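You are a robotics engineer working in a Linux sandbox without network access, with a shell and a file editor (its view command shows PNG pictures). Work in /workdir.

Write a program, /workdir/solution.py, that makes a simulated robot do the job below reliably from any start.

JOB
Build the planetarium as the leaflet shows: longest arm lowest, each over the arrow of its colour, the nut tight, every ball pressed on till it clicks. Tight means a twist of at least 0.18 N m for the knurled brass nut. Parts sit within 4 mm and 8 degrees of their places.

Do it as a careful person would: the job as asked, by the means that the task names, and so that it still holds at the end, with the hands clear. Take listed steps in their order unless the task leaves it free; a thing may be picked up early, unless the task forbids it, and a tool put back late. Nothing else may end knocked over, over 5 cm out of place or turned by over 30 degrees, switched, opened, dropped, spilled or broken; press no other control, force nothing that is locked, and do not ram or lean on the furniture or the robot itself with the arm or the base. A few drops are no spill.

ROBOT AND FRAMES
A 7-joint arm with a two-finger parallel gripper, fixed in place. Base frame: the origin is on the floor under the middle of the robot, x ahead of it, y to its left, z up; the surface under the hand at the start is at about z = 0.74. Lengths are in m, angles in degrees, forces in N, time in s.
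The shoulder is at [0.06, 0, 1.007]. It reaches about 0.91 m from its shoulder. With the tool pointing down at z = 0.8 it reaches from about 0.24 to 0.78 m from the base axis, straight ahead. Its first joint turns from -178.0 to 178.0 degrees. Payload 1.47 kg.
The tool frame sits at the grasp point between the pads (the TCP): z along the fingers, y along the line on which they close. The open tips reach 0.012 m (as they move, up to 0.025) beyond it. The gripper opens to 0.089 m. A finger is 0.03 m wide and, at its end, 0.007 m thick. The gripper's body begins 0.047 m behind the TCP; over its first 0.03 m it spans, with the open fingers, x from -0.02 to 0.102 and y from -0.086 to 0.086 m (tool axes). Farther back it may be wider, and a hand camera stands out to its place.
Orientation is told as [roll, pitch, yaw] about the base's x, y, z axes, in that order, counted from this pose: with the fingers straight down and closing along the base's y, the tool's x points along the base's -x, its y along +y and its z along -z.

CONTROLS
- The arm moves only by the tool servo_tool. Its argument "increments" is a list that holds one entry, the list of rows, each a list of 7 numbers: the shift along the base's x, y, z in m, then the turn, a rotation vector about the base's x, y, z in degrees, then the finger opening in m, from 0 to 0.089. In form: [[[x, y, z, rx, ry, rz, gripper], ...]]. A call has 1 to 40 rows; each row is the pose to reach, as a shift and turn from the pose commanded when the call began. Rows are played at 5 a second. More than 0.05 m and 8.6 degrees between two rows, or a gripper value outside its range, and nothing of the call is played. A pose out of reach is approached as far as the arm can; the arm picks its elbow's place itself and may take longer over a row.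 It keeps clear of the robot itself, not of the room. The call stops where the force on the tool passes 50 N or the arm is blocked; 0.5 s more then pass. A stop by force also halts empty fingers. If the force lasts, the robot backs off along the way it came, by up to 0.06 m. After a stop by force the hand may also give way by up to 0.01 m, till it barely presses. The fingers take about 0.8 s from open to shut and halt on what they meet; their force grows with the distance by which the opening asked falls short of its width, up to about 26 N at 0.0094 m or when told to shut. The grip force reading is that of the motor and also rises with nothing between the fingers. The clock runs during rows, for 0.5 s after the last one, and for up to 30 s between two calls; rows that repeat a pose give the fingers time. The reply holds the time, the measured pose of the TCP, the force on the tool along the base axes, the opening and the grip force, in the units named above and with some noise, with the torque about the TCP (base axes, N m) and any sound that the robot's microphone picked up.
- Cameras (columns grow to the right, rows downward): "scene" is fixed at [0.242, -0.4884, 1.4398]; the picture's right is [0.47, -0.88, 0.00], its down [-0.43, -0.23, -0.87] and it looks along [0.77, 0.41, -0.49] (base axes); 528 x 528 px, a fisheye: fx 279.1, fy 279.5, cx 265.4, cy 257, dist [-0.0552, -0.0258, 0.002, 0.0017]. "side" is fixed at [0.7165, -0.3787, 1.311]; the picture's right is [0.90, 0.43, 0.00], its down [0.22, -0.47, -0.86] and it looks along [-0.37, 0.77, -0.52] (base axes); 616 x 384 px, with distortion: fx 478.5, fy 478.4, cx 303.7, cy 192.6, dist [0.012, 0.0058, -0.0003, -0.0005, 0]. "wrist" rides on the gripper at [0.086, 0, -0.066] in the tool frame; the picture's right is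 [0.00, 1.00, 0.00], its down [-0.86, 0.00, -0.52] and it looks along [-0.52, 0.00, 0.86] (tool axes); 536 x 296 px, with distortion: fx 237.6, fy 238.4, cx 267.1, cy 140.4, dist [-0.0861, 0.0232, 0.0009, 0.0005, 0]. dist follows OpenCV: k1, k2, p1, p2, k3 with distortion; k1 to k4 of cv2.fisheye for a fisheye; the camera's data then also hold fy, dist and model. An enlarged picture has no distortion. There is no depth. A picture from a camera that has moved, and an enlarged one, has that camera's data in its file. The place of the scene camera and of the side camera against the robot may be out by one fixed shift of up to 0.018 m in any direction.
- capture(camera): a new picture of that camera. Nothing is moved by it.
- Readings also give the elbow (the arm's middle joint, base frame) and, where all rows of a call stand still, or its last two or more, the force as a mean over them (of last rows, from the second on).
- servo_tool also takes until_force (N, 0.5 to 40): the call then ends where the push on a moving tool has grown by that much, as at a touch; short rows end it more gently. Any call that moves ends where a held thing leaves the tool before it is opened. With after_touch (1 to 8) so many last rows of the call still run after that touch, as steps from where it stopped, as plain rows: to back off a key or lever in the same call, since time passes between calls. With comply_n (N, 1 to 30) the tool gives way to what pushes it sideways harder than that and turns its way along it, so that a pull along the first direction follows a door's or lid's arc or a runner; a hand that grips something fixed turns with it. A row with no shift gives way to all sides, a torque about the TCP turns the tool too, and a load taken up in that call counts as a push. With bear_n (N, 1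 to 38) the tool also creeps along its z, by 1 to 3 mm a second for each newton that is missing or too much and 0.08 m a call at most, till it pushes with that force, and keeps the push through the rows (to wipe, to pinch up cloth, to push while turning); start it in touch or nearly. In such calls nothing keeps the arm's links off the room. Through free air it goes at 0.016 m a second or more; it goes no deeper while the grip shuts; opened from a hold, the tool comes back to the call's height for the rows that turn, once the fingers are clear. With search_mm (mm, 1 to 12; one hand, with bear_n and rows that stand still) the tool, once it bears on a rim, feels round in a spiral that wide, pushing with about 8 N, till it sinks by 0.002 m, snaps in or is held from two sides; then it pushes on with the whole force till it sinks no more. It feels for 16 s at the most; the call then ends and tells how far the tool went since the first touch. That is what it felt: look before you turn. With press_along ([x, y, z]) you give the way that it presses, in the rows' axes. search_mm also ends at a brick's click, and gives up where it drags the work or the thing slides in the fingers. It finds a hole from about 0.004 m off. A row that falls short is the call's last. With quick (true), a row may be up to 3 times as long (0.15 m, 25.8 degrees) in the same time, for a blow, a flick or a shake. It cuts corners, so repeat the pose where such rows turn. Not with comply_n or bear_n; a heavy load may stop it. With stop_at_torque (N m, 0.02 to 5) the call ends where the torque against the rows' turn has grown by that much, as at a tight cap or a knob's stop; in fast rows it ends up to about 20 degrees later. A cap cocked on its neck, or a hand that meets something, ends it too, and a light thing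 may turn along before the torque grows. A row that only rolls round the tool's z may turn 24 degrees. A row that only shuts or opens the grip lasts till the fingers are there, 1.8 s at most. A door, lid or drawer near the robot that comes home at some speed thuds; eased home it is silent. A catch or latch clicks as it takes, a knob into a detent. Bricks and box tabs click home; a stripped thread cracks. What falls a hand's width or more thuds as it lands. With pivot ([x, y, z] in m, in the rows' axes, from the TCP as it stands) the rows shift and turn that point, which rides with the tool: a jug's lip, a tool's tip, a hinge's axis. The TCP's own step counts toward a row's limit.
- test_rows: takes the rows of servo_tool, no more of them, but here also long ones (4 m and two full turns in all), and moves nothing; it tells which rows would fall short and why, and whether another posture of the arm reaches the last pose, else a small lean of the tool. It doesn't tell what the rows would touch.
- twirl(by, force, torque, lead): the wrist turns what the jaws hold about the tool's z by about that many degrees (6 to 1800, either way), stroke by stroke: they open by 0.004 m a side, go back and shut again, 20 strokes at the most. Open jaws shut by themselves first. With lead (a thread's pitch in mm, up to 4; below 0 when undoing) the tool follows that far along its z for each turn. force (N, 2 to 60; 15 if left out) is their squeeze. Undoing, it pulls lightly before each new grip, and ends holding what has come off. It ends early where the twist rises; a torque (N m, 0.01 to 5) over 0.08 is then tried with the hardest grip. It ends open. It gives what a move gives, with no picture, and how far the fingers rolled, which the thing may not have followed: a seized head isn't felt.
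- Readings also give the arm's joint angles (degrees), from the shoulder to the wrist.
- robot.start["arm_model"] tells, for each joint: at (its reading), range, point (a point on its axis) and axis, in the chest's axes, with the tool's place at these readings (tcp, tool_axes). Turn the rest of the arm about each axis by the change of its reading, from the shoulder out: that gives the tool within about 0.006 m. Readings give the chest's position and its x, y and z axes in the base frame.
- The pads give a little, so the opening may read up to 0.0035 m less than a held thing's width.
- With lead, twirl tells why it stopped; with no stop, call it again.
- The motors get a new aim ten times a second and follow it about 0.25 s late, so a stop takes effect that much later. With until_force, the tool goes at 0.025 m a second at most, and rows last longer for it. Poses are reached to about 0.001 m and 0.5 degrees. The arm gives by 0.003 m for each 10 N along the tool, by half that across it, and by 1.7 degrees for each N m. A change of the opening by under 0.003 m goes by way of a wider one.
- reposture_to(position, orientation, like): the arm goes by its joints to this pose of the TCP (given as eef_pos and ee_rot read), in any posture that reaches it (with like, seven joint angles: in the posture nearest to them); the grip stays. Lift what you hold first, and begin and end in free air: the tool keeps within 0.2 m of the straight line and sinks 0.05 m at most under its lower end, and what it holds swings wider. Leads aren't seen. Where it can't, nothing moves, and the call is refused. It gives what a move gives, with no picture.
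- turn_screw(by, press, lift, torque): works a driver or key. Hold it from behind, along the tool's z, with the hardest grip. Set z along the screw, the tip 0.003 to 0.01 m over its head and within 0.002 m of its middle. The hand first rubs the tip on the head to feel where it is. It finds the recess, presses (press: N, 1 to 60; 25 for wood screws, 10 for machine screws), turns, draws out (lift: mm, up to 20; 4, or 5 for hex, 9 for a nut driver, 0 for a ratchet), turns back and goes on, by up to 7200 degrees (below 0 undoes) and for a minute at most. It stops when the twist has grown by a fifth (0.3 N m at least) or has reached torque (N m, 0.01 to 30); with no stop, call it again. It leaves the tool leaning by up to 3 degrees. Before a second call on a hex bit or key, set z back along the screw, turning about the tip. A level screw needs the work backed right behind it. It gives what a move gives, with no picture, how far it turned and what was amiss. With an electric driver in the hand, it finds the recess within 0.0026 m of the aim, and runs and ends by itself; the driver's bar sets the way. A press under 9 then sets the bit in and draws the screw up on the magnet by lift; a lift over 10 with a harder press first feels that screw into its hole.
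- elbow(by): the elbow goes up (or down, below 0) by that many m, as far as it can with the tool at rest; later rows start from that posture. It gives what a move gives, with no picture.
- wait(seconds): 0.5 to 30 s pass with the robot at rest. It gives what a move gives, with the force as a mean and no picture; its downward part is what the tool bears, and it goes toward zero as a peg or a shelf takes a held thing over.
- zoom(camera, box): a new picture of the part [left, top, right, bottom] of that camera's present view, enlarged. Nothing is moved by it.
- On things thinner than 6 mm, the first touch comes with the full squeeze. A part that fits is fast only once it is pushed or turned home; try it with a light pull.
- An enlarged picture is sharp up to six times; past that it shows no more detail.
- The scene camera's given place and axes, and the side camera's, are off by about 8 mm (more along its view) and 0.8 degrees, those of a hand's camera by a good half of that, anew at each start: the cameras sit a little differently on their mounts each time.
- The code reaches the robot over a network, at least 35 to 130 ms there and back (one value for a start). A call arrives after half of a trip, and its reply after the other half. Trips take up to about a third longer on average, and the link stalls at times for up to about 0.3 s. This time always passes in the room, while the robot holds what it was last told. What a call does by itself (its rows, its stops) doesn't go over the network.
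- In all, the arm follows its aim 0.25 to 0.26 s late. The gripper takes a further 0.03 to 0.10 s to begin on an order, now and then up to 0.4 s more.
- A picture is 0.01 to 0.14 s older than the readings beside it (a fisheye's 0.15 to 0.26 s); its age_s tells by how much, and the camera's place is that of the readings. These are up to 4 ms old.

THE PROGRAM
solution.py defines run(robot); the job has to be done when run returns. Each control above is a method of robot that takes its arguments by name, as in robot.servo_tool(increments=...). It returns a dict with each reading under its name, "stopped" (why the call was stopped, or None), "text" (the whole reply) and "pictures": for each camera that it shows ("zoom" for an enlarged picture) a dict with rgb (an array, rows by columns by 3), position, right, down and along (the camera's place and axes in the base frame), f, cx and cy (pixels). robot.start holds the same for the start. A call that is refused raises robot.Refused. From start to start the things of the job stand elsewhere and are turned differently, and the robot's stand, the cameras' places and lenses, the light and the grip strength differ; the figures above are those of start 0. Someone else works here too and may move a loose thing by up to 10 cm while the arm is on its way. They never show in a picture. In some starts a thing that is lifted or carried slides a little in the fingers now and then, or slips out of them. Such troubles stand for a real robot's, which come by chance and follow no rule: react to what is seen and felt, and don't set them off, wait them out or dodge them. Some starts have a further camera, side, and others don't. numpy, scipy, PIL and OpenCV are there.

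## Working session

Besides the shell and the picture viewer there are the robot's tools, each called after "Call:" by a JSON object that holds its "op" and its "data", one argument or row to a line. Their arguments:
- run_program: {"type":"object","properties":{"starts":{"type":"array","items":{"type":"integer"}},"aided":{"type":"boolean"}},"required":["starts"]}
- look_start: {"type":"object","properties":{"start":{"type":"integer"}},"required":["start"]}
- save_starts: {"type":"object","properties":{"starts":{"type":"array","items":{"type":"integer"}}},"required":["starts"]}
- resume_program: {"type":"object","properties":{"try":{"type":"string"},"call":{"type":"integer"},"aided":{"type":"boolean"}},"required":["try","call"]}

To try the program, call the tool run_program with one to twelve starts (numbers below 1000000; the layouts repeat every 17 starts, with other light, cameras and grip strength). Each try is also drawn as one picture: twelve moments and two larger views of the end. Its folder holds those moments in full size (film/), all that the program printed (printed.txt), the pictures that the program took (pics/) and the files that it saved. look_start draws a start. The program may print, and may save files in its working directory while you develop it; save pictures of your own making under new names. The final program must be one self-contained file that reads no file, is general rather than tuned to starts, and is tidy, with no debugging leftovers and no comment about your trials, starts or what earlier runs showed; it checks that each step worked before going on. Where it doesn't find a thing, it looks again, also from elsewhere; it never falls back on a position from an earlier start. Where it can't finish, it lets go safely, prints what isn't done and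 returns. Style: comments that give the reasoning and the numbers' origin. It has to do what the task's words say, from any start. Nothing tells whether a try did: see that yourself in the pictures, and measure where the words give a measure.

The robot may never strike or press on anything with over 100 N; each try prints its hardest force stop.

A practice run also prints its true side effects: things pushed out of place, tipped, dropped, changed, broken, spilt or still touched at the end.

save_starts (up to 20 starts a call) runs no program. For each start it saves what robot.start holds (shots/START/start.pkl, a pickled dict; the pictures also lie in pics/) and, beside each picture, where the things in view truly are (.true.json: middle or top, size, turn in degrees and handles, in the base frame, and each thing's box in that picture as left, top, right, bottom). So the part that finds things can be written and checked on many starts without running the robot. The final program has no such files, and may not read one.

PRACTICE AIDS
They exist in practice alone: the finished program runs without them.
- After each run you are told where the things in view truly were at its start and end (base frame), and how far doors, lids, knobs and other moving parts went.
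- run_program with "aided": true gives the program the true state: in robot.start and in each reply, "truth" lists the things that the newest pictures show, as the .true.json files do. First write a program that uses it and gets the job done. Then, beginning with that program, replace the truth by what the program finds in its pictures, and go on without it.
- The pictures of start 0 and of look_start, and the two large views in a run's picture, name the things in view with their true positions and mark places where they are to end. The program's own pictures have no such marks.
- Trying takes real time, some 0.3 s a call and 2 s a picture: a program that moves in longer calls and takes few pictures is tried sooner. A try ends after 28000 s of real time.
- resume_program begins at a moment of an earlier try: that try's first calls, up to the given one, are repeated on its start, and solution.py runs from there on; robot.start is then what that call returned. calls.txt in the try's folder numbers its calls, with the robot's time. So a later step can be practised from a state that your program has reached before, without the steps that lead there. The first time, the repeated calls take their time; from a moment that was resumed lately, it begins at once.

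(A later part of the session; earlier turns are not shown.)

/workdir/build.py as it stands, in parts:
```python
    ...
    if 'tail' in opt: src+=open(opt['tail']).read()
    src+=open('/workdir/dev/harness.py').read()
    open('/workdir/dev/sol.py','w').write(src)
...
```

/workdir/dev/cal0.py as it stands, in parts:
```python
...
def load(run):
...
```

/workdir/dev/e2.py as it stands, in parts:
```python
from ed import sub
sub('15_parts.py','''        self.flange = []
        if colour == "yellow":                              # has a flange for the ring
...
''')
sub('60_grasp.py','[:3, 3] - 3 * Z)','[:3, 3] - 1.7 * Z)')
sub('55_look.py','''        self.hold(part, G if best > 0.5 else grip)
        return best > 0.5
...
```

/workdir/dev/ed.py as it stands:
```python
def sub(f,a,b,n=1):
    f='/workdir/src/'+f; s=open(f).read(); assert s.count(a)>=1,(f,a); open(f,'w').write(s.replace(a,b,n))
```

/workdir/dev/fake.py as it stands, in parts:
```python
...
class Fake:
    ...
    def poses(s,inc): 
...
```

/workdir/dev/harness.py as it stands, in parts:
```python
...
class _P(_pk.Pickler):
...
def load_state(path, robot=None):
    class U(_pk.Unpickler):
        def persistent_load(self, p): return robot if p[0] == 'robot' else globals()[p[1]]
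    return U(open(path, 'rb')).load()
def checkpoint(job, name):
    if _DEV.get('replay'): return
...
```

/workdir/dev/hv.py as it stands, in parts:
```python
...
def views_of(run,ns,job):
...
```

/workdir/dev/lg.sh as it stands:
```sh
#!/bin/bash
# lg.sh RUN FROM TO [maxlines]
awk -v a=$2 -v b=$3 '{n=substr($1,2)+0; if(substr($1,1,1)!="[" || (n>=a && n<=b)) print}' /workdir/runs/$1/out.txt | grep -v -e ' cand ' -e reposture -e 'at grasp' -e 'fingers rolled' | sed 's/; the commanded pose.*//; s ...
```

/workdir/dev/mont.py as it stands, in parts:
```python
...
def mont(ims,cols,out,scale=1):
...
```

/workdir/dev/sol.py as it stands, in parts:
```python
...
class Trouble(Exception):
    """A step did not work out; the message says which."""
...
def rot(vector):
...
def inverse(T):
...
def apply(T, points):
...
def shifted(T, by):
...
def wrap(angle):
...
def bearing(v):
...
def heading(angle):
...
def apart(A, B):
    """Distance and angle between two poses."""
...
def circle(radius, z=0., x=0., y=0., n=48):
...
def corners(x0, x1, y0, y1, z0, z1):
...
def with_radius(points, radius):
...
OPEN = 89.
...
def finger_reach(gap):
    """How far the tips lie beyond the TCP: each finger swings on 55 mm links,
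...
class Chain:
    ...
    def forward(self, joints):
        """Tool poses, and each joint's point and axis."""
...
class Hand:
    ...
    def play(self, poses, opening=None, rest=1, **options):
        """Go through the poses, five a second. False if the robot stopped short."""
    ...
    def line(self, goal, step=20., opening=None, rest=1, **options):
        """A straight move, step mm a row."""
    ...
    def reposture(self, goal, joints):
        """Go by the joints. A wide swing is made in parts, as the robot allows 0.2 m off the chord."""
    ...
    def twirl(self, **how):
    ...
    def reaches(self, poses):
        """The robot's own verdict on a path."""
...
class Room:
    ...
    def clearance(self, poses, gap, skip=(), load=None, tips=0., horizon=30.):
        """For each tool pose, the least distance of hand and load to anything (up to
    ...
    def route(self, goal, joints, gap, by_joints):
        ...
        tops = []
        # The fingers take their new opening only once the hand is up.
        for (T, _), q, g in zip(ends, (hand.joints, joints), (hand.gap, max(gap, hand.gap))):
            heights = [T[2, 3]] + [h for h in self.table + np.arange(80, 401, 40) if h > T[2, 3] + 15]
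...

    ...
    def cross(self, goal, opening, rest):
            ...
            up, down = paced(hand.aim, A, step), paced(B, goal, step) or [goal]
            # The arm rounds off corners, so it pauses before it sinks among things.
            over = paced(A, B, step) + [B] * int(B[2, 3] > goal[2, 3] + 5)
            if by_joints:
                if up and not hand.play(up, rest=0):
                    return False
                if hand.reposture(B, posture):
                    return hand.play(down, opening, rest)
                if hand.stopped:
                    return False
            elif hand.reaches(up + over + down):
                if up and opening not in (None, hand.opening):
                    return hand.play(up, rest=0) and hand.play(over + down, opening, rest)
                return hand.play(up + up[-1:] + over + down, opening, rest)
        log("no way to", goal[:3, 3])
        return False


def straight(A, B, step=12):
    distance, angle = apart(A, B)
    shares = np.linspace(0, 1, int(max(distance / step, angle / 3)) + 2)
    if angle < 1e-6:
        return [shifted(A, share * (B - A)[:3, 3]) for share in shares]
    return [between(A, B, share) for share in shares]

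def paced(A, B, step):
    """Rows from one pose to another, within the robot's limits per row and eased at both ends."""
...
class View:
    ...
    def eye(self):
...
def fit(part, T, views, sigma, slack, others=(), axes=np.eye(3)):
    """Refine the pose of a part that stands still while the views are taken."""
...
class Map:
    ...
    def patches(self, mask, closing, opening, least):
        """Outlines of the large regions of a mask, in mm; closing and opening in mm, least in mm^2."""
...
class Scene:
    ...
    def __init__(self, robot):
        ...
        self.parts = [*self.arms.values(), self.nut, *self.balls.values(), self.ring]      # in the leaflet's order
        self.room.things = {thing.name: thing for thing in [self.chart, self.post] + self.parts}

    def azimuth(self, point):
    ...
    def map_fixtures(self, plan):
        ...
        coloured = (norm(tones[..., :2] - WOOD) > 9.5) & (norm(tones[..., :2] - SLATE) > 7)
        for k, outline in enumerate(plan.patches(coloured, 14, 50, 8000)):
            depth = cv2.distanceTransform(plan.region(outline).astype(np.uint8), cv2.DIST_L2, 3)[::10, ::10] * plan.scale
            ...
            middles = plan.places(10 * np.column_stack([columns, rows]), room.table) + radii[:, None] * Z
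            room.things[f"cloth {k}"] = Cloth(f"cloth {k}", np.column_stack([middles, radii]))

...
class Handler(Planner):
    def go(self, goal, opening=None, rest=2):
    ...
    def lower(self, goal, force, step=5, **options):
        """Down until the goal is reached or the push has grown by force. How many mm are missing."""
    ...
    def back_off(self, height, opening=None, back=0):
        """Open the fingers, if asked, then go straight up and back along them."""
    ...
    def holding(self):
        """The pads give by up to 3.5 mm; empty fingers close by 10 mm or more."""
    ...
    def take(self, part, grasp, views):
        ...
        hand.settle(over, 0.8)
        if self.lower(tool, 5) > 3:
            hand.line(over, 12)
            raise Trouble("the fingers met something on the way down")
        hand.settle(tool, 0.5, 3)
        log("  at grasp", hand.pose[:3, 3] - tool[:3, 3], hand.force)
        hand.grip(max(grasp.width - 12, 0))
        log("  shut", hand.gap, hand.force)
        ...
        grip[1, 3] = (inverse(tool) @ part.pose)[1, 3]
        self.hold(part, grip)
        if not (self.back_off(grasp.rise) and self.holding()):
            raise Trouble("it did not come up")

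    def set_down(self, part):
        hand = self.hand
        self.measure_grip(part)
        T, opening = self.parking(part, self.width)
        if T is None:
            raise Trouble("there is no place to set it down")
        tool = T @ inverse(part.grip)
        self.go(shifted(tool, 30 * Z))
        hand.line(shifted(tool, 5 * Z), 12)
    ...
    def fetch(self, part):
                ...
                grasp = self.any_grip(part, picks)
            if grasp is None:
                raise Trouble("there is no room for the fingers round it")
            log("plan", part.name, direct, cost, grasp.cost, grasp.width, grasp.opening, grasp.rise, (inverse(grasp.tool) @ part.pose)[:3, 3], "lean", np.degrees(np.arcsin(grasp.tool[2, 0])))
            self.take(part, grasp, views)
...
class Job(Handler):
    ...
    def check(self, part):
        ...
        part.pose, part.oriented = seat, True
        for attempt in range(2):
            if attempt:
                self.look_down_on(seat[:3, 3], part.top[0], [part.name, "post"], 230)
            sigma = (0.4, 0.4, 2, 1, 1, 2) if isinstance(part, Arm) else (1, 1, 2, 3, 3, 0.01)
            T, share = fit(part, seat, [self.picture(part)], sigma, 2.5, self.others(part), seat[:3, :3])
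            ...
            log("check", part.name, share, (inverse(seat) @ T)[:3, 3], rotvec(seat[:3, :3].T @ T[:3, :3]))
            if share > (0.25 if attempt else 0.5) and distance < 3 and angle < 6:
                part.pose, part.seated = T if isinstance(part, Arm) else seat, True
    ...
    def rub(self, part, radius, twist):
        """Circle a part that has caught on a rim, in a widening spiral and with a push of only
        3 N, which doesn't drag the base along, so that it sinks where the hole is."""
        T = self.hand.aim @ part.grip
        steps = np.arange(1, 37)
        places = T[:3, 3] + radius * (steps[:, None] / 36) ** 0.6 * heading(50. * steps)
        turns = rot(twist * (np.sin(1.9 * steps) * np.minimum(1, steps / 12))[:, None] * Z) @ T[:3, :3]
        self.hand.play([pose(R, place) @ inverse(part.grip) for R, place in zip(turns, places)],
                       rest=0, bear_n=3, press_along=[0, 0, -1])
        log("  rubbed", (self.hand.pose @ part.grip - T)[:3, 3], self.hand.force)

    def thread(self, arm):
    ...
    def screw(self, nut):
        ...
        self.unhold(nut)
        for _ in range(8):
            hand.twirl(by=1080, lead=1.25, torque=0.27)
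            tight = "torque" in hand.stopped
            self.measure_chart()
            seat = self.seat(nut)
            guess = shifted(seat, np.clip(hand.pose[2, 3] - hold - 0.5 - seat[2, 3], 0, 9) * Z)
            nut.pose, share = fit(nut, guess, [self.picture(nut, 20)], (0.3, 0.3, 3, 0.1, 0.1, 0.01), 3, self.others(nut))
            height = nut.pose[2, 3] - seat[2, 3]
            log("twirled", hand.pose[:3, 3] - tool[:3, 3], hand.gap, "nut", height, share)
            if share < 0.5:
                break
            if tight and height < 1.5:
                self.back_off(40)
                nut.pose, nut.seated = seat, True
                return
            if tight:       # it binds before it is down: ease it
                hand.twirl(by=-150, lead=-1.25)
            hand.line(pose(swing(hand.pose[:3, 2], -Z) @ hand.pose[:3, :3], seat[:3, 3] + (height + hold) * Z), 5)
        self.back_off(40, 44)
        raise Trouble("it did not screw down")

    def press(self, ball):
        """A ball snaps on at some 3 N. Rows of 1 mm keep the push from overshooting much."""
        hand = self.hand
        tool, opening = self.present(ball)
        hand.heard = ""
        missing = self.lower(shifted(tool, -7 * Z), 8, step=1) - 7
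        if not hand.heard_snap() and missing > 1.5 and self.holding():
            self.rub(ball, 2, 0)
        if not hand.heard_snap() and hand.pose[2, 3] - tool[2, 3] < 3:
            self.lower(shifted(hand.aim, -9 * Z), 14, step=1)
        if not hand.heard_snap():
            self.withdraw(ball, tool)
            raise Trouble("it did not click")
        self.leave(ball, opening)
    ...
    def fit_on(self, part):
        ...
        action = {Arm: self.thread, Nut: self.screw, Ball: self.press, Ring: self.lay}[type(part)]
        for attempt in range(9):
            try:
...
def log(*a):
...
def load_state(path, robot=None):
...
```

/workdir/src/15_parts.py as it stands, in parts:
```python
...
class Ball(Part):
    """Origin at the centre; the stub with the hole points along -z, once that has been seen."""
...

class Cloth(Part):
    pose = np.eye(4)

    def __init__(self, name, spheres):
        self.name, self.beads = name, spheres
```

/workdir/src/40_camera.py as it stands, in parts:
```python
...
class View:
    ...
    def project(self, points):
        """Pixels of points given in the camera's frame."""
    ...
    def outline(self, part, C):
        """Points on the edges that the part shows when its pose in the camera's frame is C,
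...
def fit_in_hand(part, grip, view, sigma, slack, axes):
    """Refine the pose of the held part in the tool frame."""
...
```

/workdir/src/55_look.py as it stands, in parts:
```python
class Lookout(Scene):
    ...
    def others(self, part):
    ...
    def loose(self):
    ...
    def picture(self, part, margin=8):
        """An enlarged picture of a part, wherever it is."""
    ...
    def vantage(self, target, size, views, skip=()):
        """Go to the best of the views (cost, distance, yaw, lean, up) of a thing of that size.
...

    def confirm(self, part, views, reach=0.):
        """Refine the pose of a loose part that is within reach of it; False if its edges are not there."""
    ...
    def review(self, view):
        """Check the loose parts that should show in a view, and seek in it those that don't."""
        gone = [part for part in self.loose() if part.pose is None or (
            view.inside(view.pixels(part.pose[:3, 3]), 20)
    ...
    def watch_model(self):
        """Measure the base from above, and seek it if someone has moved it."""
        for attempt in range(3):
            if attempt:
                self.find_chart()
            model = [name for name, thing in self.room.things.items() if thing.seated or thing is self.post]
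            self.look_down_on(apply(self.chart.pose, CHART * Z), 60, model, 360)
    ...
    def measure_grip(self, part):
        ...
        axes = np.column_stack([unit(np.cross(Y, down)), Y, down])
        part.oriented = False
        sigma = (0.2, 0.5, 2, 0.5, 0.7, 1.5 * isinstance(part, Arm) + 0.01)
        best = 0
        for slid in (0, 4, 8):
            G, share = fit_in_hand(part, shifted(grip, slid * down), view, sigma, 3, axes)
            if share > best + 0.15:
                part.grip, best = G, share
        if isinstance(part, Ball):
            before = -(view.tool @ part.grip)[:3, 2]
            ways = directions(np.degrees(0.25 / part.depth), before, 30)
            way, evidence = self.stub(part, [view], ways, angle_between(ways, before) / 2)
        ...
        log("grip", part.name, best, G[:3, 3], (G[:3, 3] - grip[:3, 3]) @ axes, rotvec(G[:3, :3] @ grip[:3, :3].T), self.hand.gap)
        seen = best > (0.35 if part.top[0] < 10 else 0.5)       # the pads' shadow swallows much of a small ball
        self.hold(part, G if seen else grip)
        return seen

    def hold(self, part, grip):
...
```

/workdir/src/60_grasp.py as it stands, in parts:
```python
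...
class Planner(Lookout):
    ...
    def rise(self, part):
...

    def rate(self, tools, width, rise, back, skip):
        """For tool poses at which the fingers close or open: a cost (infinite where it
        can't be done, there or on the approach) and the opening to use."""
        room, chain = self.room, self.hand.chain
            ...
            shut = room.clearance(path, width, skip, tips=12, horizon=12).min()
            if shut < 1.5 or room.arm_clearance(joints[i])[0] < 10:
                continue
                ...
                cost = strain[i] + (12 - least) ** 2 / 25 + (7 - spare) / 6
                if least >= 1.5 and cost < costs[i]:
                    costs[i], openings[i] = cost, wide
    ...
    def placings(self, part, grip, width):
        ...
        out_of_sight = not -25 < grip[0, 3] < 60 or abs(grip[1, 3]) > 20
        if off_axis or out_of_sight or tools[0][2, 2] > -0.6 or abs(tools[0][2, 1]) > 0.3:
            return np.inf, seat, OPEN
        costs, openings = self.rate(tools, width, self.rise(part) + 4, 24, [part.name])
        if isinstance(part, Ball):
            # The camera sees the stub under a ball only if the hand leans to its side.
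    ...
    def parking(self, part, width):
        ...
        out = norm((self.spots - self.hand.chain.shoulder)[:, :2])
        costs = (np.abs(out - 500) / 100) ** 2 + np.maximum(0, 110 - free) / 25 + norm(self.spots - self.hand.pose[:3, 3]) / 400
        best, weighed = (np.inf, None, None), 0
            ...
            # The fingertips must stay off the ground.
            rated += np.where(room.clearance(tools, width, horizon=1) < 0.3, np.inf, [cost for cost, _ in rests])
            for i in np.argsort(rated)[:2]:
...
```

View /workdir/v/a.png

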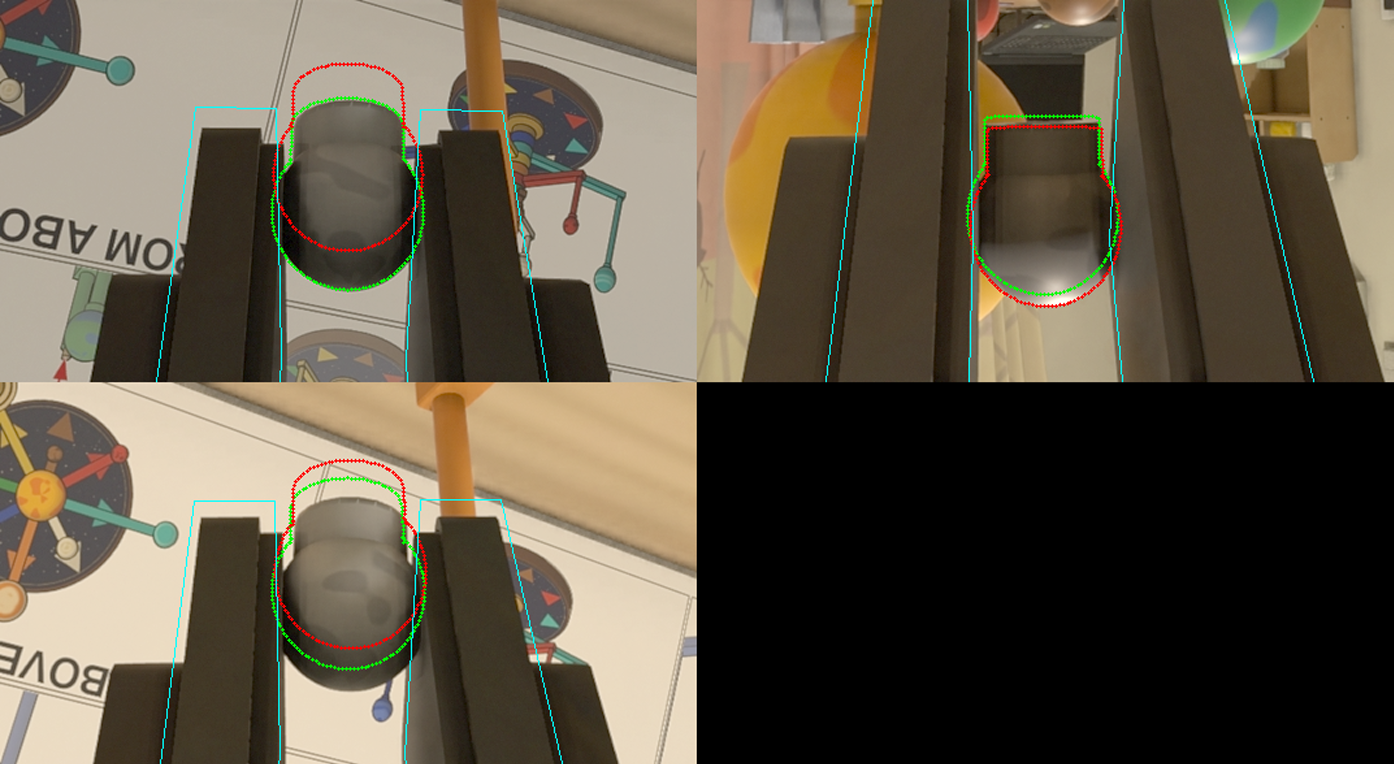

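```bash
cd /workdir/dev; cat > e3.py <<'EOF'
from ed import sub
sub('55_look.py','''        part.oriented = False
        sigma = (0.2, 0.5, 2, 0.5, 0.7, 1.5 * isinstance(part, Arm) + 0.01)
        best = 0
        for slid in (0, 4, 8):
            G, share = fit_in_hand(part, shifted(grip, slid * down), view, sigma, 3, axes)
            if share > best + 0.15:
                part.grip, best = G, share
''','''        sigma = (0.2, 0.5, 2, 0.5, 0.7, 1.5 * isinstance(part, Arm) + 0.01)
        best = 0
        # A ball may have pivoted between the pads, so it is also tried without its stub.
        for part.oriented, slid in product((True, False)[:1 + isinstance(part, Ball)], (0, 4, -3, 8)):
            if best < 0.85:
                G, share = fit_in_hand(part, shifted(grip, slid * down), view, sigma, 3, axes)
                if share > best + (0.15 if part.oriented else 0.25):
                    part.grip, best = G, share
''')
EOF
python3 e3.py; cd ..; python3 build.py offline; cd dev; cat > t_m.py <<'EOF'
from hv import *
from mont import mont
import re
ims=[]
for run in ('022_start36','022_start49','022_start44','022_start45'):
  for f in sorted(glob.glob(f'/workdir/runs/{run}/state_*held*')):
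    if 'arm' in f or 'ring' in f or 'nut' in f: continue
    n0=int(f.split('state_')[1][:4])
    l=[l for l in open(f'/workdir/runs/{run}/out.txt') if re.match(r'\[\d+ \d+s\] grip',l) and int(l.split()[0][1:])>n0]
    if not l: continue
    l=l[0]; n=int(l.split()[0][1:])
    j=load_state(f)
    part=[p for p in j.parts if p.grip is not None][0]
    for b in j.balls.values(): b.__dict__.update(Ball(b.colour).__dict__)
    v=views_of(run,[n],j)[0]
    j.picture=lambda p,v=v:v
    out=[]; sol.log=lambda *a:out.append(a)
    j.measure_grip(part)
    print(run[9:],n,part.name,'ev %.1f'%out[0][2],'share %.2f'%out[1][2],out[1][4],out[1][5],' was',l.split(part.name)[1][:5],re.findall(r'\[[^\]]*\]',l)[2])
    if part.radius<10:
        im=(255*(v.rgb[...,::-1]/255.)**.6).astype(np.uint8).copy()
        C=inverse(j.camera.mount)@part.grip
        p,nn=v.outline(part,C)
        for u in v.project(apply(C,p)): cv2.circle(im,tuple(int(x) for x in u.round()),1,(0,0,255),-1)
        ims.append(im[:,130:400])
mont(ims,5,'/workdir/v/a.png',1.)
EOF
python3 t_m.py
```

```text
36 396 sun ev 4.8 share 0.90 [-0.08 -0.01  0.08] [-0.08 -0.05  0.03]  was  0.91 [-0.07 -0.02  0.1 ]
36 428 red planet ev 7.3 share 1.00 [-0.06  0.08 -0.34] [ 0.33 -0.92 -0.12]  was  0.95 [-0.02  0.11 -0.3 ]
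36 456 green planet ev 7.9 share 0.87 [-0.    0.12 -0.09] [-0.38 -0.14  0.14]  was  0.87 [ 0.01  0.09 -0.02]
36 488 white planet ev 5.4 share 0.96 [0.03 0.1  0.14] [-0.03  0.06  0.01]  was  1.0  [0.01 0.09 0.13]
36 525 brown planet ev 7.6 share 0.91 [ 0.03  0.14 -0.23] [-0.48  0.28  0.17]  was  1.0  [ 0.01  0.13 -0.24]
36 565 moon ev 5.4 share 1.00 [-0.02  0.12 -0.14] [-0.   -0.02  0.  ]  was  0.75 [0.   0.05 3.48]
36 594 blue planet ev 7.2 share 0.96 [-0.03  0.12  0.29] [-0.31 -0.19  0.11]  was  0.94 [0.02 0.13 0.31]
36 629 teal planet ev 6.4 share 0.98 [-0.09  0.09  1.08] [ 0.43  0.79 -0.15]  was  0.99 [-0.08  0.08  1.09]
36 661 yellow planet ev 25.8 share 0.92 [0.1  0.03 0.21] [-0.7   0.51  0.26]  was  0.87 [0.11 0.01 0.22]
36 725 yellow planet ev 27.2 share 0.96 [0.09 0.05 1.77] [-0.61  0.28  0.22]  was  0.9  [0.1  0.02 1.78]
36 793 yellow planet ev 22.0 share 0.90 [ 0.07 -0.05 -0.16] [-2.06  0.03  0.76]  was  0.94 [ 0.08 -0.06 -0.15]
36 883 orange planet ev 10.2 share 1.00 [0.15 0.11 0.89] [-0.33 -2.18 -0.08]  was  0.91 [0.12 0.11 0.96]
36 940 orange planet ev 5.5 share 0.83 [-0.15  0.12  0.  ] [-0.   -0.04  0.  ]  was  0.86 [-0.14  0.12  0.02]
49 434 sun ev 3.6 share 0.95 [ 0.08 -0.   -0.03] [-0.01 -0.2   0.  ]  was  0.89 [ 0.1  -0.01 -0.02]
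49 473 red planet ev 8.6 share 1.00 [-0.06  0.06  0.  ] [ 0.18 -0.37 -0.15]  was  0.71 [-0.02  0.09  0.05]
49 504 green planet ev 3.6 share 0.97 [-0.04  0.11 -0.03] [-0.06 -0.04  0.03]  was  0.98 [-0.01  0.09 -0.02]
49 536 white planet ev 4.8 share 0.98 [0.01 0.1  0.17] [-0.09 -0.    0.03]  was  0.97 [0.01 0.04 0.17]
49 569 brown planet ev 6.7 share 0.97 [ 0.03  0.15 -0.04] [-0.2  -0.43  0.04]  was  0.88 [ 0.02  0.1  -0.04]
49 627 moon ev 4.8 share 0.85 [ 0.03  0.16 -0.84] [ 0.01  0.19 -0.01]  was  0.52 [ 0.    0.23 -0.96]
49 672 moon ev 4.5 share 0.98 [ 0.01  0.14 -1.97] [-0.02  0.01  0.01]  was  0.86 [0.01 0.24 1.87]
49 702 blue planet ev 7.5 share 0.93 [-0.03  0.02 -0.16] [ 1.48 -0.57 -0.9 ]  was  0.98 [-0.03  0.1  -0.15]
49 728 teal planet ev 6.7 share 0.98 [-0.05  0.03 -0.24] [ 0.24 -0.75 -0.09]  was  0.99 [-0.    0.1  -0.21]
49 756 yellow planet ev 24.5 share 0.92 [ 0.09  0.09 -0.35] [ 1.53  1.26 -0.57]  was  0.94 [ 0.1   0.12 -0.34]
49 799 orange planet ev 5.0 share 0.84 [ 0.04  0.04 -0.17] [-0.05  0.11  0.02]  was  0.88 [ 0.07  0.03 -0.16]
44 356 sun ev 4.0 share 0.93 [ 0.12  0.04 -0.13] [-0.04  0.13  0.02]  was  0.93 [ 0.1   0.03 -0.14]
```

View /workdir/v/a.png

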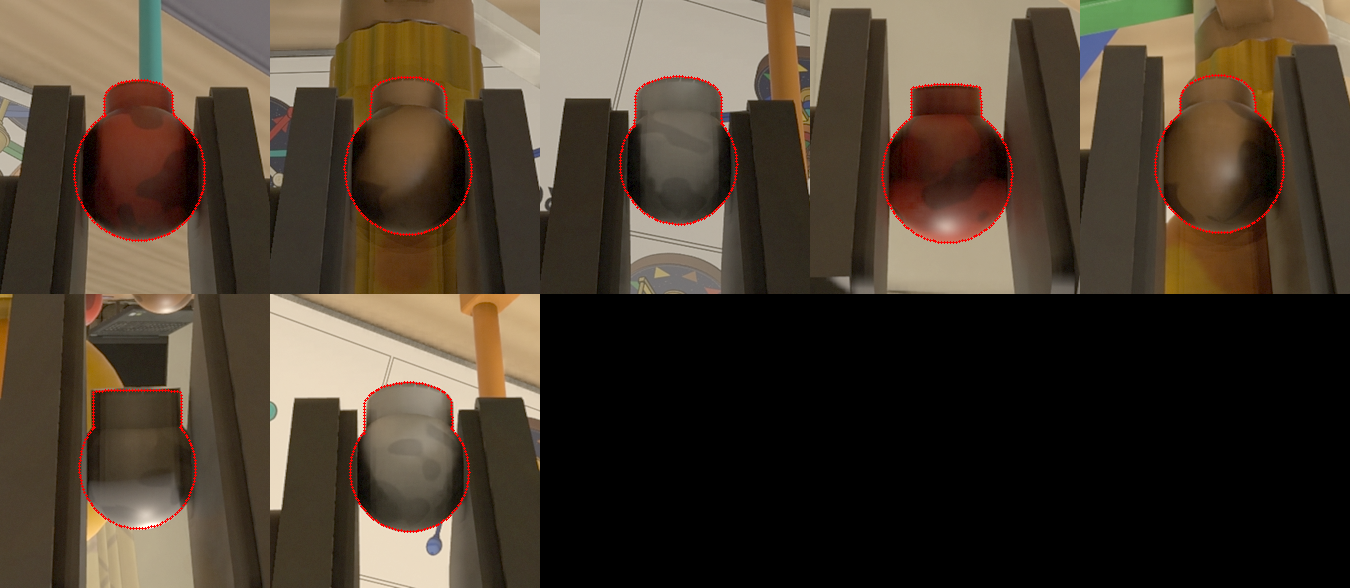

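```bash
cd /workdir/dev; cat > e4.py <<'EOF'
from ed import sub
sub('55_look.py','''        seen = best > (0.35 if part.top[0] < 10 else 0.5)       # the pads' shadow swallows much of a small ball
        self.hold(part, G if seen else grip)
        return seen
''','''        self.hold(part, G if best > 0.45 else grip)
        return best > 0.45
''')
# rub in parts
sub('70_job.py','''        3 N, which doesn't drag the base along, so that it sinks where the hole is."""
        T = self.hand.aim @ part.grip
        steps = np.arange(1, 37)
        places = T[:3, 3] + radius * (steps[:, None] / 36) ** 0.6 * heading(50. * steps)
        turns = rot(twist * (np.sin(1.9 * steps) * np.minimum(1, steps / 12))[:, None] * Z) @ T[:3, :3]
        self.hand.play([pose(R, place) @ inverse(part.grip) for R, place in zip(turns, places)],
                       rest=0, bear_n=3, press_along=[0, 0, -1])
        log("  rubbed", (self.hand.pose @ part.grip - T)[:3, 3], self.hand.force)
''','''        3 N, which doesn't drag the base along, until it sinks where the hole is."""
        hand = self.hand
        T = hand.aim @ part.grip
        for steps in np.arange(1, 37).reshape(4, 9):
            sunk = (T - hand.aim @ part.grip)[2, 3]
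            if sunk > 2.5:
                break
            places = T[:3, 3] + radius * (steps[:, None] / 36) ** 0.6 * heading(50. * steps) - sunk * Z
            turns = rot(twist * (np.sin(1.9 * steps) * np.minimum(1, steps / 12))[:, None] * Z) @ T[:3, :3]
            hand.play([pose(R, place) @ inverse(part.grip) for R, place in zip(turns, places)],
                      rest=0, bear_n=3, press_along=[0, 0, -1])
            log("  rubbed", (self.hand.pose @ part.grip - T)[:3, 3], self.hand.force)
''')
sub('70_job.py','self.lower(shifted(hand.aim, -9 * Z), 14, step=1)','self.lower(shifted(hand.aim, -9 * Z), 14, step=1, comply_n=1)')
# nut
s=open('/workdir/src/70_job.py').read()
a=s.index('        for _ in range(8):\n            hand.twirl(by=1080'); b=s.index('    def press(self')
s=s[:a]+'''        for _ in range(8):
            hand.twirl(by=1080, lead=1.25, torque=0.27)
            tight, turn = "torque" in hand.stopped, swing(hand.pose[:3, 2], -Z) @ hand.pose[:3, :3]
            height = self.gauge(nut, hand.pose[2, 3] - hold - 0.5)
            if tight and height < 1.5:
                self.back_off(40)
                nut.pose, nut.seated = self.seat(nut), True
                return
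            tool = pose(turn, nut.pose[:3, 3] + hold * Z)
            if apart(hand.pose, tool)[0] > 15:
                self.go(shifted(tool, 40 * Z), 44)
            hand.line(tool, 5)
            if tight:       # it binds before it is down: ease it
                hand.twirl(by=-150, lead=-1.25)
        self.back_off(40, 44)
        raise Trouble("it did not screw down")

    def gauge(self, nut, guess):
        """How far over its seat the nut stands on the stud, as seen from here or else from other sides."""
        for attempt in range(3):
            if attempt == 1:
                self.back_off(40, 44)
            if attempt:
                self.look_aslant(nut)
            self.measure_chart()
            seat = self.seat(nut)
            T = shifted(seat, np.clip(guess - seat[2, 3], 0, 9) * Z)
            nut.pose, share = fit(nut, T, [self.picture(nut, 20)], (0.3, 0.3, 3, 0.1, 0.1, 0.01), 3, self.others(nut))
            log("twirled", self.hand.gap, "guess", guess - seat[2, 3], "nut", nut.pose[2, 3] - seat[2, 3], share)
            if share > 0.5:
                return nut.pose[2, 3] - seat[2, 3]
        raise Trouble("it is not seen on the stud")

'''+s[b:]
open('/workdir/src/70_job.py','w').write(s)
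sub('70_job.py','''        for attempt in range(2):
            if attempt:
                self.look_down_on(seat[:3, 3], part.top[0], [part.name, "post"], 230)
''','''        for attempt in range(3):
            if attempt:
                self.look_aslant(part)
''')
sub('70_job.py','share > (0.25 if attempt else 0.5)','share > (0.35 if attempt else 0.5)')
sub('55_look.py','''    def confirm(self''','''    def look_aslant(self, part):
        """Go to a close view of a part, from another side than the present one."""
        now = bearing(-self.hand.pose[:3, 0])
        views = [(max(0, 100 - abs(wrap(yaw - now))) / 15 + extra / 80 + abs(lean + 8) / 30, 210 + extra, yaw, lean, 0)
                 for yaw in np.arange(0, 360, 20) for lean in (-8, 10, -22) for extra in (0, 70, 140)]
        self.vantage(part.pose[:3, 3], part.top[0], views, [part.name, "post"])

    def confirm(self''')
# lift with a force limit; bump
sub('70_job.py','''        if self.lower(tool, 5) > 3:
            hand.line(over, 12)
''','''        if self.lower(tool, 5) > 3:
            # Whatever it was, the next grip keeps off it.
            tips = corners(-9, 9, -hand.gap / 2 - 4, hand.gap / 2 + 4, *[finger_reach(hand.gap) + 3] * 2)
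            self.bumps.enter(with_radius(apply(hand.pose, tips), 7))
            hand.line(over, 12)
''')
sub('70_job.py','''        self.hold(part, grip)
        if not (self.back_off(grasp.rise) and self.holding()):
            raise Trouble("it did not come up")
''','''        self.hold(part, grip)
        self.bumps.clear()
        # No part weighs more than 1 N. One that pulls back is fast on something, which must stay down.
        low, top = hand.aim, shifted(hand.aim, grasp.rise * Z)
        if not hand.play(paced(low, shifted(low, 6 * Z), 2) + paced(shifted(low, 6 * Z), top, 6), until_force=5):
            if self.holding() and hand.pose[2, 3] < top[2, 3] - 3:
                self.lower(low, 8, step=2)
                self.unhold(part)
                self.back_off(grasp.rise, grasp.opening)
        if part.grip is None or not self.holding():
            raise Trouble("it did not come up")
''')
sub('70_job.py','''            if grasp is None:
                raise Trouble("there is no room''','''            if grasp is None:
                self.bumps.clear()
                raise Trouble("there is no room''')
sub('15_parts.py','''class Cloth(Part):
    pose = np.eye(4)

    def __init__(self, name, spheres):
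        self.name, self.beads = name, spheres
''','''class Heap(Part):
    """Something of unknown shape, to be kept clear of."""
    pose = np.eye(4)

    def __init__(self, merit):
        self.merit = merit
        self.clear()

    def clear(self):
        self.beads = np.empty((0, 4))

    def enter(self, spheres):
        self.beads = np.vstack([self.beads, spheres])

    def spheres(self):
        return self.beads
''')
sub('50_survey.py','''        self.room.things = {thing.name: thing for thing in [self.chart, self.post] + self.parts}
''','''        self.cloths, self.bumps = Heap(1), Heap(0)      # bumps are what the fingers have met unforeseen
        self.room.things = {thing.name: thing for thing in [self.chart, self.post] + self.parts}
        self.room.things.update(cloths=self.cloths, bumps=self.bumps)
''')
sub('50_survey.py','for k, outline in enumerate(plan.patches(coloured, 14, 50, 8000)):','for outline in plan.patches(coloured, 14, 50, 8000):')
sub('50_survey.py','''room.things[f"cloth {k}"] = Cloth(f"cloth {k}", np.column_stack([middles, radii]))''','''self.cloths.enter(np.column_stack([middles, radii]))''')
# review doubtful
sub('55_look.py','''        """Check the loose parts that should show in a view, and seek in it those that don't."""
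        gone = [part for part in self.loose() if part.pose is None or (''','''        """Check the loose parts that should show in a view. Seek in it those that don't, and the doubtful ones."""
        gone = [part for part in self.loose() if part.pose is None or part.merit < 0.45 or (''')
# parking
sub('60_grasp.py','horizon=1) < 0.3','horizon=1) < -1')
sub('60_grasp.py','self.hand.pose[:3, 3]) / 400','self.hand.pose[:3, 3]) / 250')
sub('70_job.py','for attempt in range(9):','for attempt in range(12):')
# hysteresis
sub('60_grasp.py','''    def rate(self, tools, width, rise, back, skip):
        """For tool poses at which the fingers close or open: a cost (infinite where it
        can't be done, there or on the approach) and the opening to use."""''','''    def rate(self, tools, width, rise, back, skip, margin=1.5):
        """For tool poses at which the fingers close or open: a cost (infinite where it can't be
        done with that margin, there or on the approach) and the opening to use."""''')
sub('60_grasp.py','if shut < 1.5 or','if shut < margin or')
sub('60_grasp.py','if least >= 1.5 and','if least >= margin and')
sub('60_grasp.py','''        if off_axis or out_of_sight or tools[0][2, 2] > -0.6 or abs(tools[0][2, 1]) > 0.3:
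            return np.inf, seat, OPEN
        costs, openings = self.rate(tools, width, self.rise(part) + 4, 24, [part.name])
''','''        # A plan keeps something in hand, since the grip will come out a little different.
        held = part.grip is not None
        if off_axis or out_of_sight or tools[0][2, 2] > -0.6 + 0.06 * held or abs(tools[0][2, 1]) > 0.3 + 0.06 * held:
            return np.inf, seat, OPEN
        costs, openings = self.rate(tools, width, self.rise(part) + 4, 24, [part.name], 0.3 if held else 2.5)
''')
# routes
sub('30_room.py','''        # The fingers take their new opening only once the hand is up.
        for (T, _), q, g in zip(ends, (hand.joints, joints), (hand.gap, max(gap, hand.gap))):''','''        # The fingers take their new opening while the hand is up.
        for (T, _), q, g in zip(ends, (hand.joints, joints), (hand.gap, gap)):''')
s=open('/workdir/src/30_room.py').read()
a=s.index('            # The arm rounds off corners'); b=s.index('        log("no way to"')
s=s[:a]+'''            # The arm rounds off corners, so it pauses before it sinks among things.
            # A first row that only works the fingers lasts till they are there.
            pause = [B] * int(B[2, 3] > goal[2, 3] + 5 or opening not in (None, hand.opening))
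            if by_joints:
                if up and not hand.play(up, rest=0):
                    return False
                if hand.reposture(B, posture):
                    return hand.play(pause + down, opening, rest)
                if hand.stopped:
                    return False
                # The robot won't swing a load past things that are near, but rows can take the same way.
                swing = list(hand.chain.forward(np.linspace(hand.joints, posture, 600))[0])
                rows = thinned([hand.aim] + swing + [B], step - 8)
                log("  own swing", len(rows), self.clearance(rows, hand.gap, load=self.load).min())
                if not self.fog and self.clearance(rows, hand.gap, load=self.load).min() > 25 and hand.reaches(rows + down):
                    return hand.play(rows, rest=1) and hand.play(pause + down, opening, rest)
            elif hand.reaches(up + paced(A, B, step) + down):
                over = paced(A, B, step) + pause
                if opening not in (None, hand.opening):
                    return (not up or hand.play(up, rest=0)) and hand.play([A] + over + down, opening, rest)
                return hand.play(up + up[-1:] + over + down, opening, rest)
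'''+s[b:]
s=s.replace('''def paced(A, B''','''def thinned(poses, step):
    """Rows along a finely sampled path."""
    rows = poses[:1]
    for T in poses[1:-1]:
        distance, angle = apart(rows[-1], T)
        if distance > step or angle > 6:
            rows.append(T)
    return rows[1:] + poses[-1:]


def paced(A, B''')
s=s.replace("swing = list(hand","arc = list(hand").replace("[hand.aim] + swing + [B]","[hand.aim] + arc + [B]")
open('/workdir/src/30_room.py','w').write(s)
EOF
python3 e4.py; cd ..; python3 build.py offline; cat dev/maps.py; grep -n Cloth -r dev/*.py | grep -v sol.py
```

```text
from sol import *
import glob
def fresh(sc):
    sc.__class__=Job
    sc.arms={c:Arm(c) for c in ARMS}; sc.balls={c:Ball(c) for c in RADIUS}; sc.nut,sc.ring=Nut(),Ring()
    sc.parts = [*sc.arms.values(), sc.nut, *sc.balls.values(), sc.ring]
    sc.room.things = {thing.name: thing for thing in [sc.chart, sc.post] + sc.parts}; sc.room.trays=[]
    return sc
def scene_of(s):
    return fresh(load_state(sorted(glob.glob(f'/workdir/runs/*_start{s}/state*views*'))[-1]))
def mapped(s):
    sc=scene_of(s); sc.sweep=lambda *a,**k:sc.views; _DEV['replay']=True; sc.map_table(); del sc.sweep; return sc
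from sol import _DEV
def rgb_of(m):
    t=m.tones; tot=np.exp(t[...,2]/8)/100
    return np.clip(np.dstack([t[...,1]*tot,(100-t[...,0]-t[...,1])*tot,t[...,0]*tot]),0,255).astype(np.uint8)
dev/e4.py:113:sub('15_parts.py','''class Cloth(Part):
dev/e4.py:141:sub('50_survey.py','''room.things[f"cloth {k}"] = Cloth(f"cloth {k}", np.column_stack([middles, radii]))''','''self.cloths.enter(np.column_stack([middles, radii]))''')
```

```bash
cd /workdir; python3 - <<'EOF'
s=open('dev/harness.py').read()
s=s.replace('''    return U(open(path, 'rb')).load()
''','''    job = U(open(path, 'rb')).load()
    if not hasattr(job, 'bumps'):
        job.cloths, job.bumps = Heap(1), Heap(0)
        for k in [k for k in job.room.things if k.startswith('cloth ')]: job.cloths.enter(job.room.things.pop(k).beads)
        job.room.things.update(cloths=job.cloths, bumps=job.bumps)
    for b in getattr(job, 'parts', []):
        if isinstance(b, (Ball, Arm)): b.__dict__.update(type(b)(b.colour).__dict__); b.placed = None, None
    return job
class Cloth(Part): pass
''')
open('dev/harness.py','w').write(s)
s=open('dev/maps.py').read()
s=s.replace("sc.room.trays=[]","sc.room.trays=[]; sc.cloths,sc.bumps=Heap(1),Heap(0); sc.room.things.update(cloths=sc.cloths,bumps=sc.bumps)")
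open('dev/maps.py','w').write(s)
EOF
python3 build.py offline; grep -c "  shut" runs/0{1,2}*/out.txt | tr '\n' ' ' | sed 's/runs.//g; s/.out.txt//g'; echo; grep -e "left the tool" -e thud runs/*/out.txt | cut -c1-150; (cd dev; timeout 500 python3 fake.py 81 44 > /tmp/f1.txt 2>&1 &  timeout 500 python3 fake.py 60 45 >/tmp/f2.txt 2>&1; wait; cat /tmp/f1.txt /tmp/f2.txt | cut -c1-200)
```

```text
010_start25:0 010_start30:0 011_start42:0 011_start47:0 012_start17:0 012_start18:0 012_start19:0 012_start20:0 012_start21:0 012_start22:0 012_start23:0 012_start24:0 012_start26:0 013_start17:4 013_start18:8 013_start23:2 014_start23:0 015_start19:0 015_start20:0 015_start21:0 015_start22:0 015_start24:0 015_start25:0 015_start27:0 016_start18:2 017_start18:6 018_start28:9 018_start29:26 018_start31:6 018_start32:4 018_start33:28 018_start43:0 018_start64:5 019_start28:5 019_start31:19 019_start32:5 019_start33:9 019_start43:15 019_start64:12 020_start31:0 022_start36:26 022_start44:11 022_start45:10 022_start49:26 022_start60:11 022_start81:7 
runs/006_start8/out.txt:51  p [0.5144, 0.363, 0.8348] e [0.2, -0.3, -129.9] err [   3.6    2.7 -122.4] [ 0.4 -0.7 -0.1] F [1.7, 0.7, 2.9] T [-0.04, 0.
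runs/017_start18/out.txt:[352 689s]   <servo_tool> stopped in row 5: the held thing left the tool; the commanded pose is now the measured one
runs/018_start31/out.txt:[156 209s]   <reposture_to> heard: thud stopped: the held thing left the tool; the commanded pose is now the measured one
runs/018_start31/out.txt:[229 312s]   <servo_tool> stopped in row 5: the held thing left the tool; the commanded pose is now the measured one
runs/018_start32/out.txt:[172 229s]   <reposture_to> heard: thud, thud stopped: the held thing left the tool; the commanded pose is now the measured o
runs/019_start28/out.txt:[181 300s]   <servo_tool> stopped in row 6: the held thing left the tool; the commanded pose is now the measured one
runs/019_start33/out.txt:[380 641s]   <servo_tool> heard: thud stopped in row 1: the held thing left the tool; the commanded pose is now the measured 
runs/022_start60/out.txt:[389 711s]   <reposture_to> heard: thud stopped: the held thing left the tool; the commanded pose is now the measured one
== 81
  regrasps ['blue arm', 'green arm', 'brown arm'] sim 676 real 317 carry 259s, height pct [ 75.98 168.13 203.19 320.  ]
== 44
== 60
  regrasps [] sim 580 real 187 carry 229s, height pct [108.03 172.25 240.   280.  ]
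== 45
  regrasps [] sim 596 real 176 carry 230s, height pct [104.09 171.34 231.7  280.  ]
```

```bash
cd /workdir; for x in 017_start18:352 018_start31:156 018_start31:229 018_start32:172 019_start28:181 019_start33:380; do r=${x%:*}; n=${x#*:}; echo "== $x"; dev/lg.sh $r $((n-14)) $((n+8)) 40 170 | grep -v -e confirm -e orient -e review | head -9; done
```

```text
== 017_start18:352
[339 528s] grip nut 0.98 [0.66 0.21 24.71] [0.81 0.22 -0.77] [-0. -0.05 0.] 29.8
[340 528s] chart 1.0 [407.96 289.04 740.17] [0.36 0.04 -0.] [-0. 0. -0.02]
[341 530s] over seat [0.05 0.01 11.72] 0.21
[342 531s] stopped in row 3: force
[342 531s] lower [0.55 0.51 8.72] [0.7 0.5 -0.4]
[345 593s] chart 0.99 [407.8 288.72 740.17] [-0.16 -0.32 0.] [0. -0. -0.04]
[345 593s] twirled [0.05 0.31 5.12] 43.8 [-0.16 0.09 -0.12] nut 4.05 0.87 
[348 653s] chart 0.99 [407.44 288.41 740.16] [-0.37 -0.32 -0.01] [0. -0. -0.02]
[348 653s] twirled [-0.05 -0.79 2.72] 43.8 [-0.06 0. -0.07] nut 0.73 0.9 
== 018_start31:156
[142 188s] check teal arm 0.87 [0.1 -0.24 0.8] [0.18 0.32 0.07]
[146 191s] plan yellow arm True 0.48 0.09 10 24.0 [47.01 0. 26.27] lean 0.0
[152 200s] lower [0.4 0.04 0.31] [-0.15 -0.08 0.14]
[153 202s] shut 10.0 [0.14 0.09 0.07]
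[156 209s] TROUBLE yellow arm the hand did not get there
[160 212s] found yellow arm [501.87 407.4 740.29] -171.81 0.79
[161 212s] plan yellow arm True 0.44 0.05 10 24.0 [47. 0. 26.12] lean 0.0
== 018_start31:229
[215 286s] plan red arm True 0.03 0.03 10 24.0 [47. 0.01 25.85] lean 0.0
[220 297s] lower [0.28 0.06 -0.26] [-0.27 0.03 0.01]
[221 298s] shut 10.0 [0.04 -0.03 -0.11]
[226 310s] grip red arm 0.89 [46.29 0.37 33.78] [-0.45 0.35 8.03] [-0.03 -0.42 0.12] 10.0
[227 310s] chart 1.0 [333.08 328.87 740.32] [-0.07 0.22 -0.] [-0. -0. 0.1]
[229 312s] stopped in row 5: the held thing left the tool
[229 312s] TROUBLE red arm the hand did not get there
== 018_start32:172
[158 208s] check yellow arm 0.9 [0.1 0.07 0.81] [-0.16 0.28 -0.02]
[162 211s] plan orange arm True 6.43 4.07 28 42.0 [7.07 -0. 28.96] lean -15.0
[168 222s] lower [0.18 0.07 1.07] [0.12 0.24 0.05]
[169 223s] shut 27.8 [-0.06 0.02 -0.09]
[172 229s] TROUBLE orange arm the hand did not get there
== 019_start28:181
[167 280s] check yellow arm 0.92 [-0.07 0.04 1.09] [-0.31 -0.14 -0.15]
[171 283s] plan orange arm True 3.64 1.45 28 42.0 [-2.08 0. 30.12] lean 15.0
[177 293s] lower [-0.8 0.6 0.68] [-0.06 0.19 -0.05]
[179 296s] shut 28.1 [0.07 0.06 0.1]
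[181 300s] stopped in row 6: the held thing left the tool
[181 300s] TROUBLE orange arm the hand did not get there
== 019_start33:380
[366 617s] chart 1.0 [545.39 17.09 740.09] [0.13 -0.04 0.] [0. 0. -0.]
[367 617s] check green arm 0.86 [0.1 0.16 -0.83] [-1.4 1.88 -0.13]
[372 623s] plan white arm True 3.13 1.63 28 42.0 [-2.07 0. 29.36] lean 15.0
[377 636s] lower [-0.14 0.08 -0.3] [-1.45 -0.1 -0.24]
[378 638s] shut 28.1 [-0.37 -0.26 0.2]
[380 641s] heard: thud stopped in row 1: the held thing left the tool
[380 641s] TROUBLE white arm the hand did not get there
```

```bash
cd /workdir; grep -h "\] grip " runs/01[3-9]*/out.txt /dev/null >/dev/null; for r in runs/01[3-9]* runs/022*; do echo -n "$(basename $r): "; grep "\] grip " $r/out.txt | python3 -c "
import sys,re
o=[]
for l in sys.stdin:
    b=re.findall(r'\[([^\]]*)\]',l)
    try:
        v=[float(x) for x in b[2].split()]
        o.append(max(v,key=abs))
    except Exception: pass
print(len(o),[round(x,1) for x in o if abs(x)>1.5])
"; done 2>&1 | grep -v ": 0 \[\]"
```

```text
013_start17: 4 [1.8]
013_start18: 8 []
013_start23: 2 []
016_start18: 2 []
017_start18: 6 []
018_start28: 10 [3.9]
018_start29: 18 [-2.2]
018_start31: 5 [2.2, 8.0]
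018_start32: 3 []
018_start33: 29 [2.1, 3.3, 1.8, -2.5, 4.5, 1.6]
018_start64: 14 [2.2]
019_start28: 4 [2.1]
019_start31: 26 [1.5, 2.5, 7.8, -2.8, 2.2, 2.2, 3.6]
019_start32: 7 [2.0]
019_start33: 15 [1.7, 6.1, 2.0, 2.2, 3.1, 4.4, 7.8, 1.9, -2.1]
019_start43: 23 [1.9, -2.9]
019_start64: 21 [-2.4, 3.5, 2.7, -2.2, -3.2, -1.9, -1.5, -1.5, -2.1, 10.8, 3.9, 3.7]
022_start36: 40 [3.5, 1.8]
022_start44: 11 []
022_start45: 10 [1.7]
022_start49: 29 [3.7, -2.0, 1.9]
022_start60: 11 [2.7]
022_start81: 8 []
```

```bash
cd /workdir/dev; for x in 018_start32:172 019_start28:181 019_start33:380 018_start31:229; do r=${x%:*}; n=${x#*:}; echo "== $x"; python3 raw.py $r $n $((n+14)) | grep zoom | cut -c1-60 | tr '\n' ';'; echo; ls ../runs/$r | grep -e trouble | head -3; done; cat mont.py
```

```text
== 018_start32:172

state_0173_trouble_orange_arm.pkl
state_0291_trouble_orange_arm.pkl
state_0389_trouble_orange_arm.pkl
== 019_start28:181

state_0182_trouble_orange_arm.pkl
state_0250_trouble_orange_arm.pkl
state_0363_trouble_orange_arm.pkl
== 019_start33:380

state_0229_trouble_red_arm.pkl
state_0240_trouble_red_arm.pkl
state_0252_trouble_red_arm.pkl
== 018_start31:229

state_0157_trouble_yellow_arm.pkl
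state_0230_trouble_red_arm.pkl
state_0335_trouble_red_arm.pkl
import sys,cv2,glob,numpy as np
def mont(ims,cols,out,scale=1):
    H=max(i.shape[0] for i in ims); W=max(i.shape[1] for i in ims)
    ims=[cv2.copyMakeBorder(i,0,H-i.shape[0],0,W-i.shape[1],cv2.BORDER_CONSTANT) for i in ims]
    while len(ims)%cols: ims.append(np.zeros_like(ims[0]))
    m=np.vstack([np.hstack(ims[i:i+cols]) for i in range(0,len(ims),cols)])
    if scale!=1: m=cv2.resize(m,None,fx=scale,fy=scale,interpolation=cv2.INTER_AREA if scale<1 else cv2.INTER_CUBIC)
    cv2.imwrite(out,m)
if __name__=='__main__':
    run=sorted(glob.glob(f'/workdir/runs/{sys.argv[1]}*'))[-1]; cols=int(sys.argv[2]); ims=[]
    fs=sorted(glob.glob(run+'/pics/*.png'),key=lambda f:int(f.split('/')[-1].split('_')[0])); gain=1; scale=1
    for a in sys.argv[3:]:
        if a[0]=='g': gain=float(a[1:]); continue
        if a[0]=='s': scale=float(a[1:]); continue
        lo,hi=(a.split('-')*2)[:2]
        for f in fs:
            n=int(f.split('/')[-1].split('_')[0])
            if int(lo)<=n<=int(hi):
                im=cv2.imread(f)
                if gain!=1: im=(255*(im/255.)**(1/gain)).astype(np.uint8)
                cv2.putText(im,str(n),(3,14),0,.5,(0,255,255),1); ims.append(im)
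    mont(ims,cols,'/workdir/v/a.png',scale)
```

```bash
cd /workdir/dev; cat > zs.py <<'EOF'
import pickle,sys
run,a,b=sys.argv[1],int(sys.argv[2]),int(sys.argv[3]); f=open(f'/workdir/runs/{run}/log.pkl','rb'); o=[]
while True:
    try: n,name,k,d=pickle.load(f)
    except EOFError: break
    if a<=n<=b and name=='zoom': o.append(n)
    if n>b: break
print(run,*o)
EOF
python3 zs.py 018_start32 172 200; python3 zs.py 019_start28 181 205; python3 zs.py 019_start33 380 400; python3 zs.py 018_start31 229 255; python3 pics.py 3 0.85 $(python3 zs.py 018_start32 172 180 | awk '{print $1":"$2","$3}') 019_start28:185,186 $(python3 zs.py 019_start33 380 390 | awk '{print $1":"$2","$3}') $(python3 zs.py 018_start31 229 240 | awk '{print $1":"$2","$3}')
```

```text
018_start32 176 177 180 181 184 185 188 189 192 193 196 197 200
019_start28 185 186 189 190 193 194 197 198 201 202 205
019_start33 384 385 388 389 392 393 396 397 400
018_start31 233 234 237 238 241 242 245 246 249 250 253 254
```

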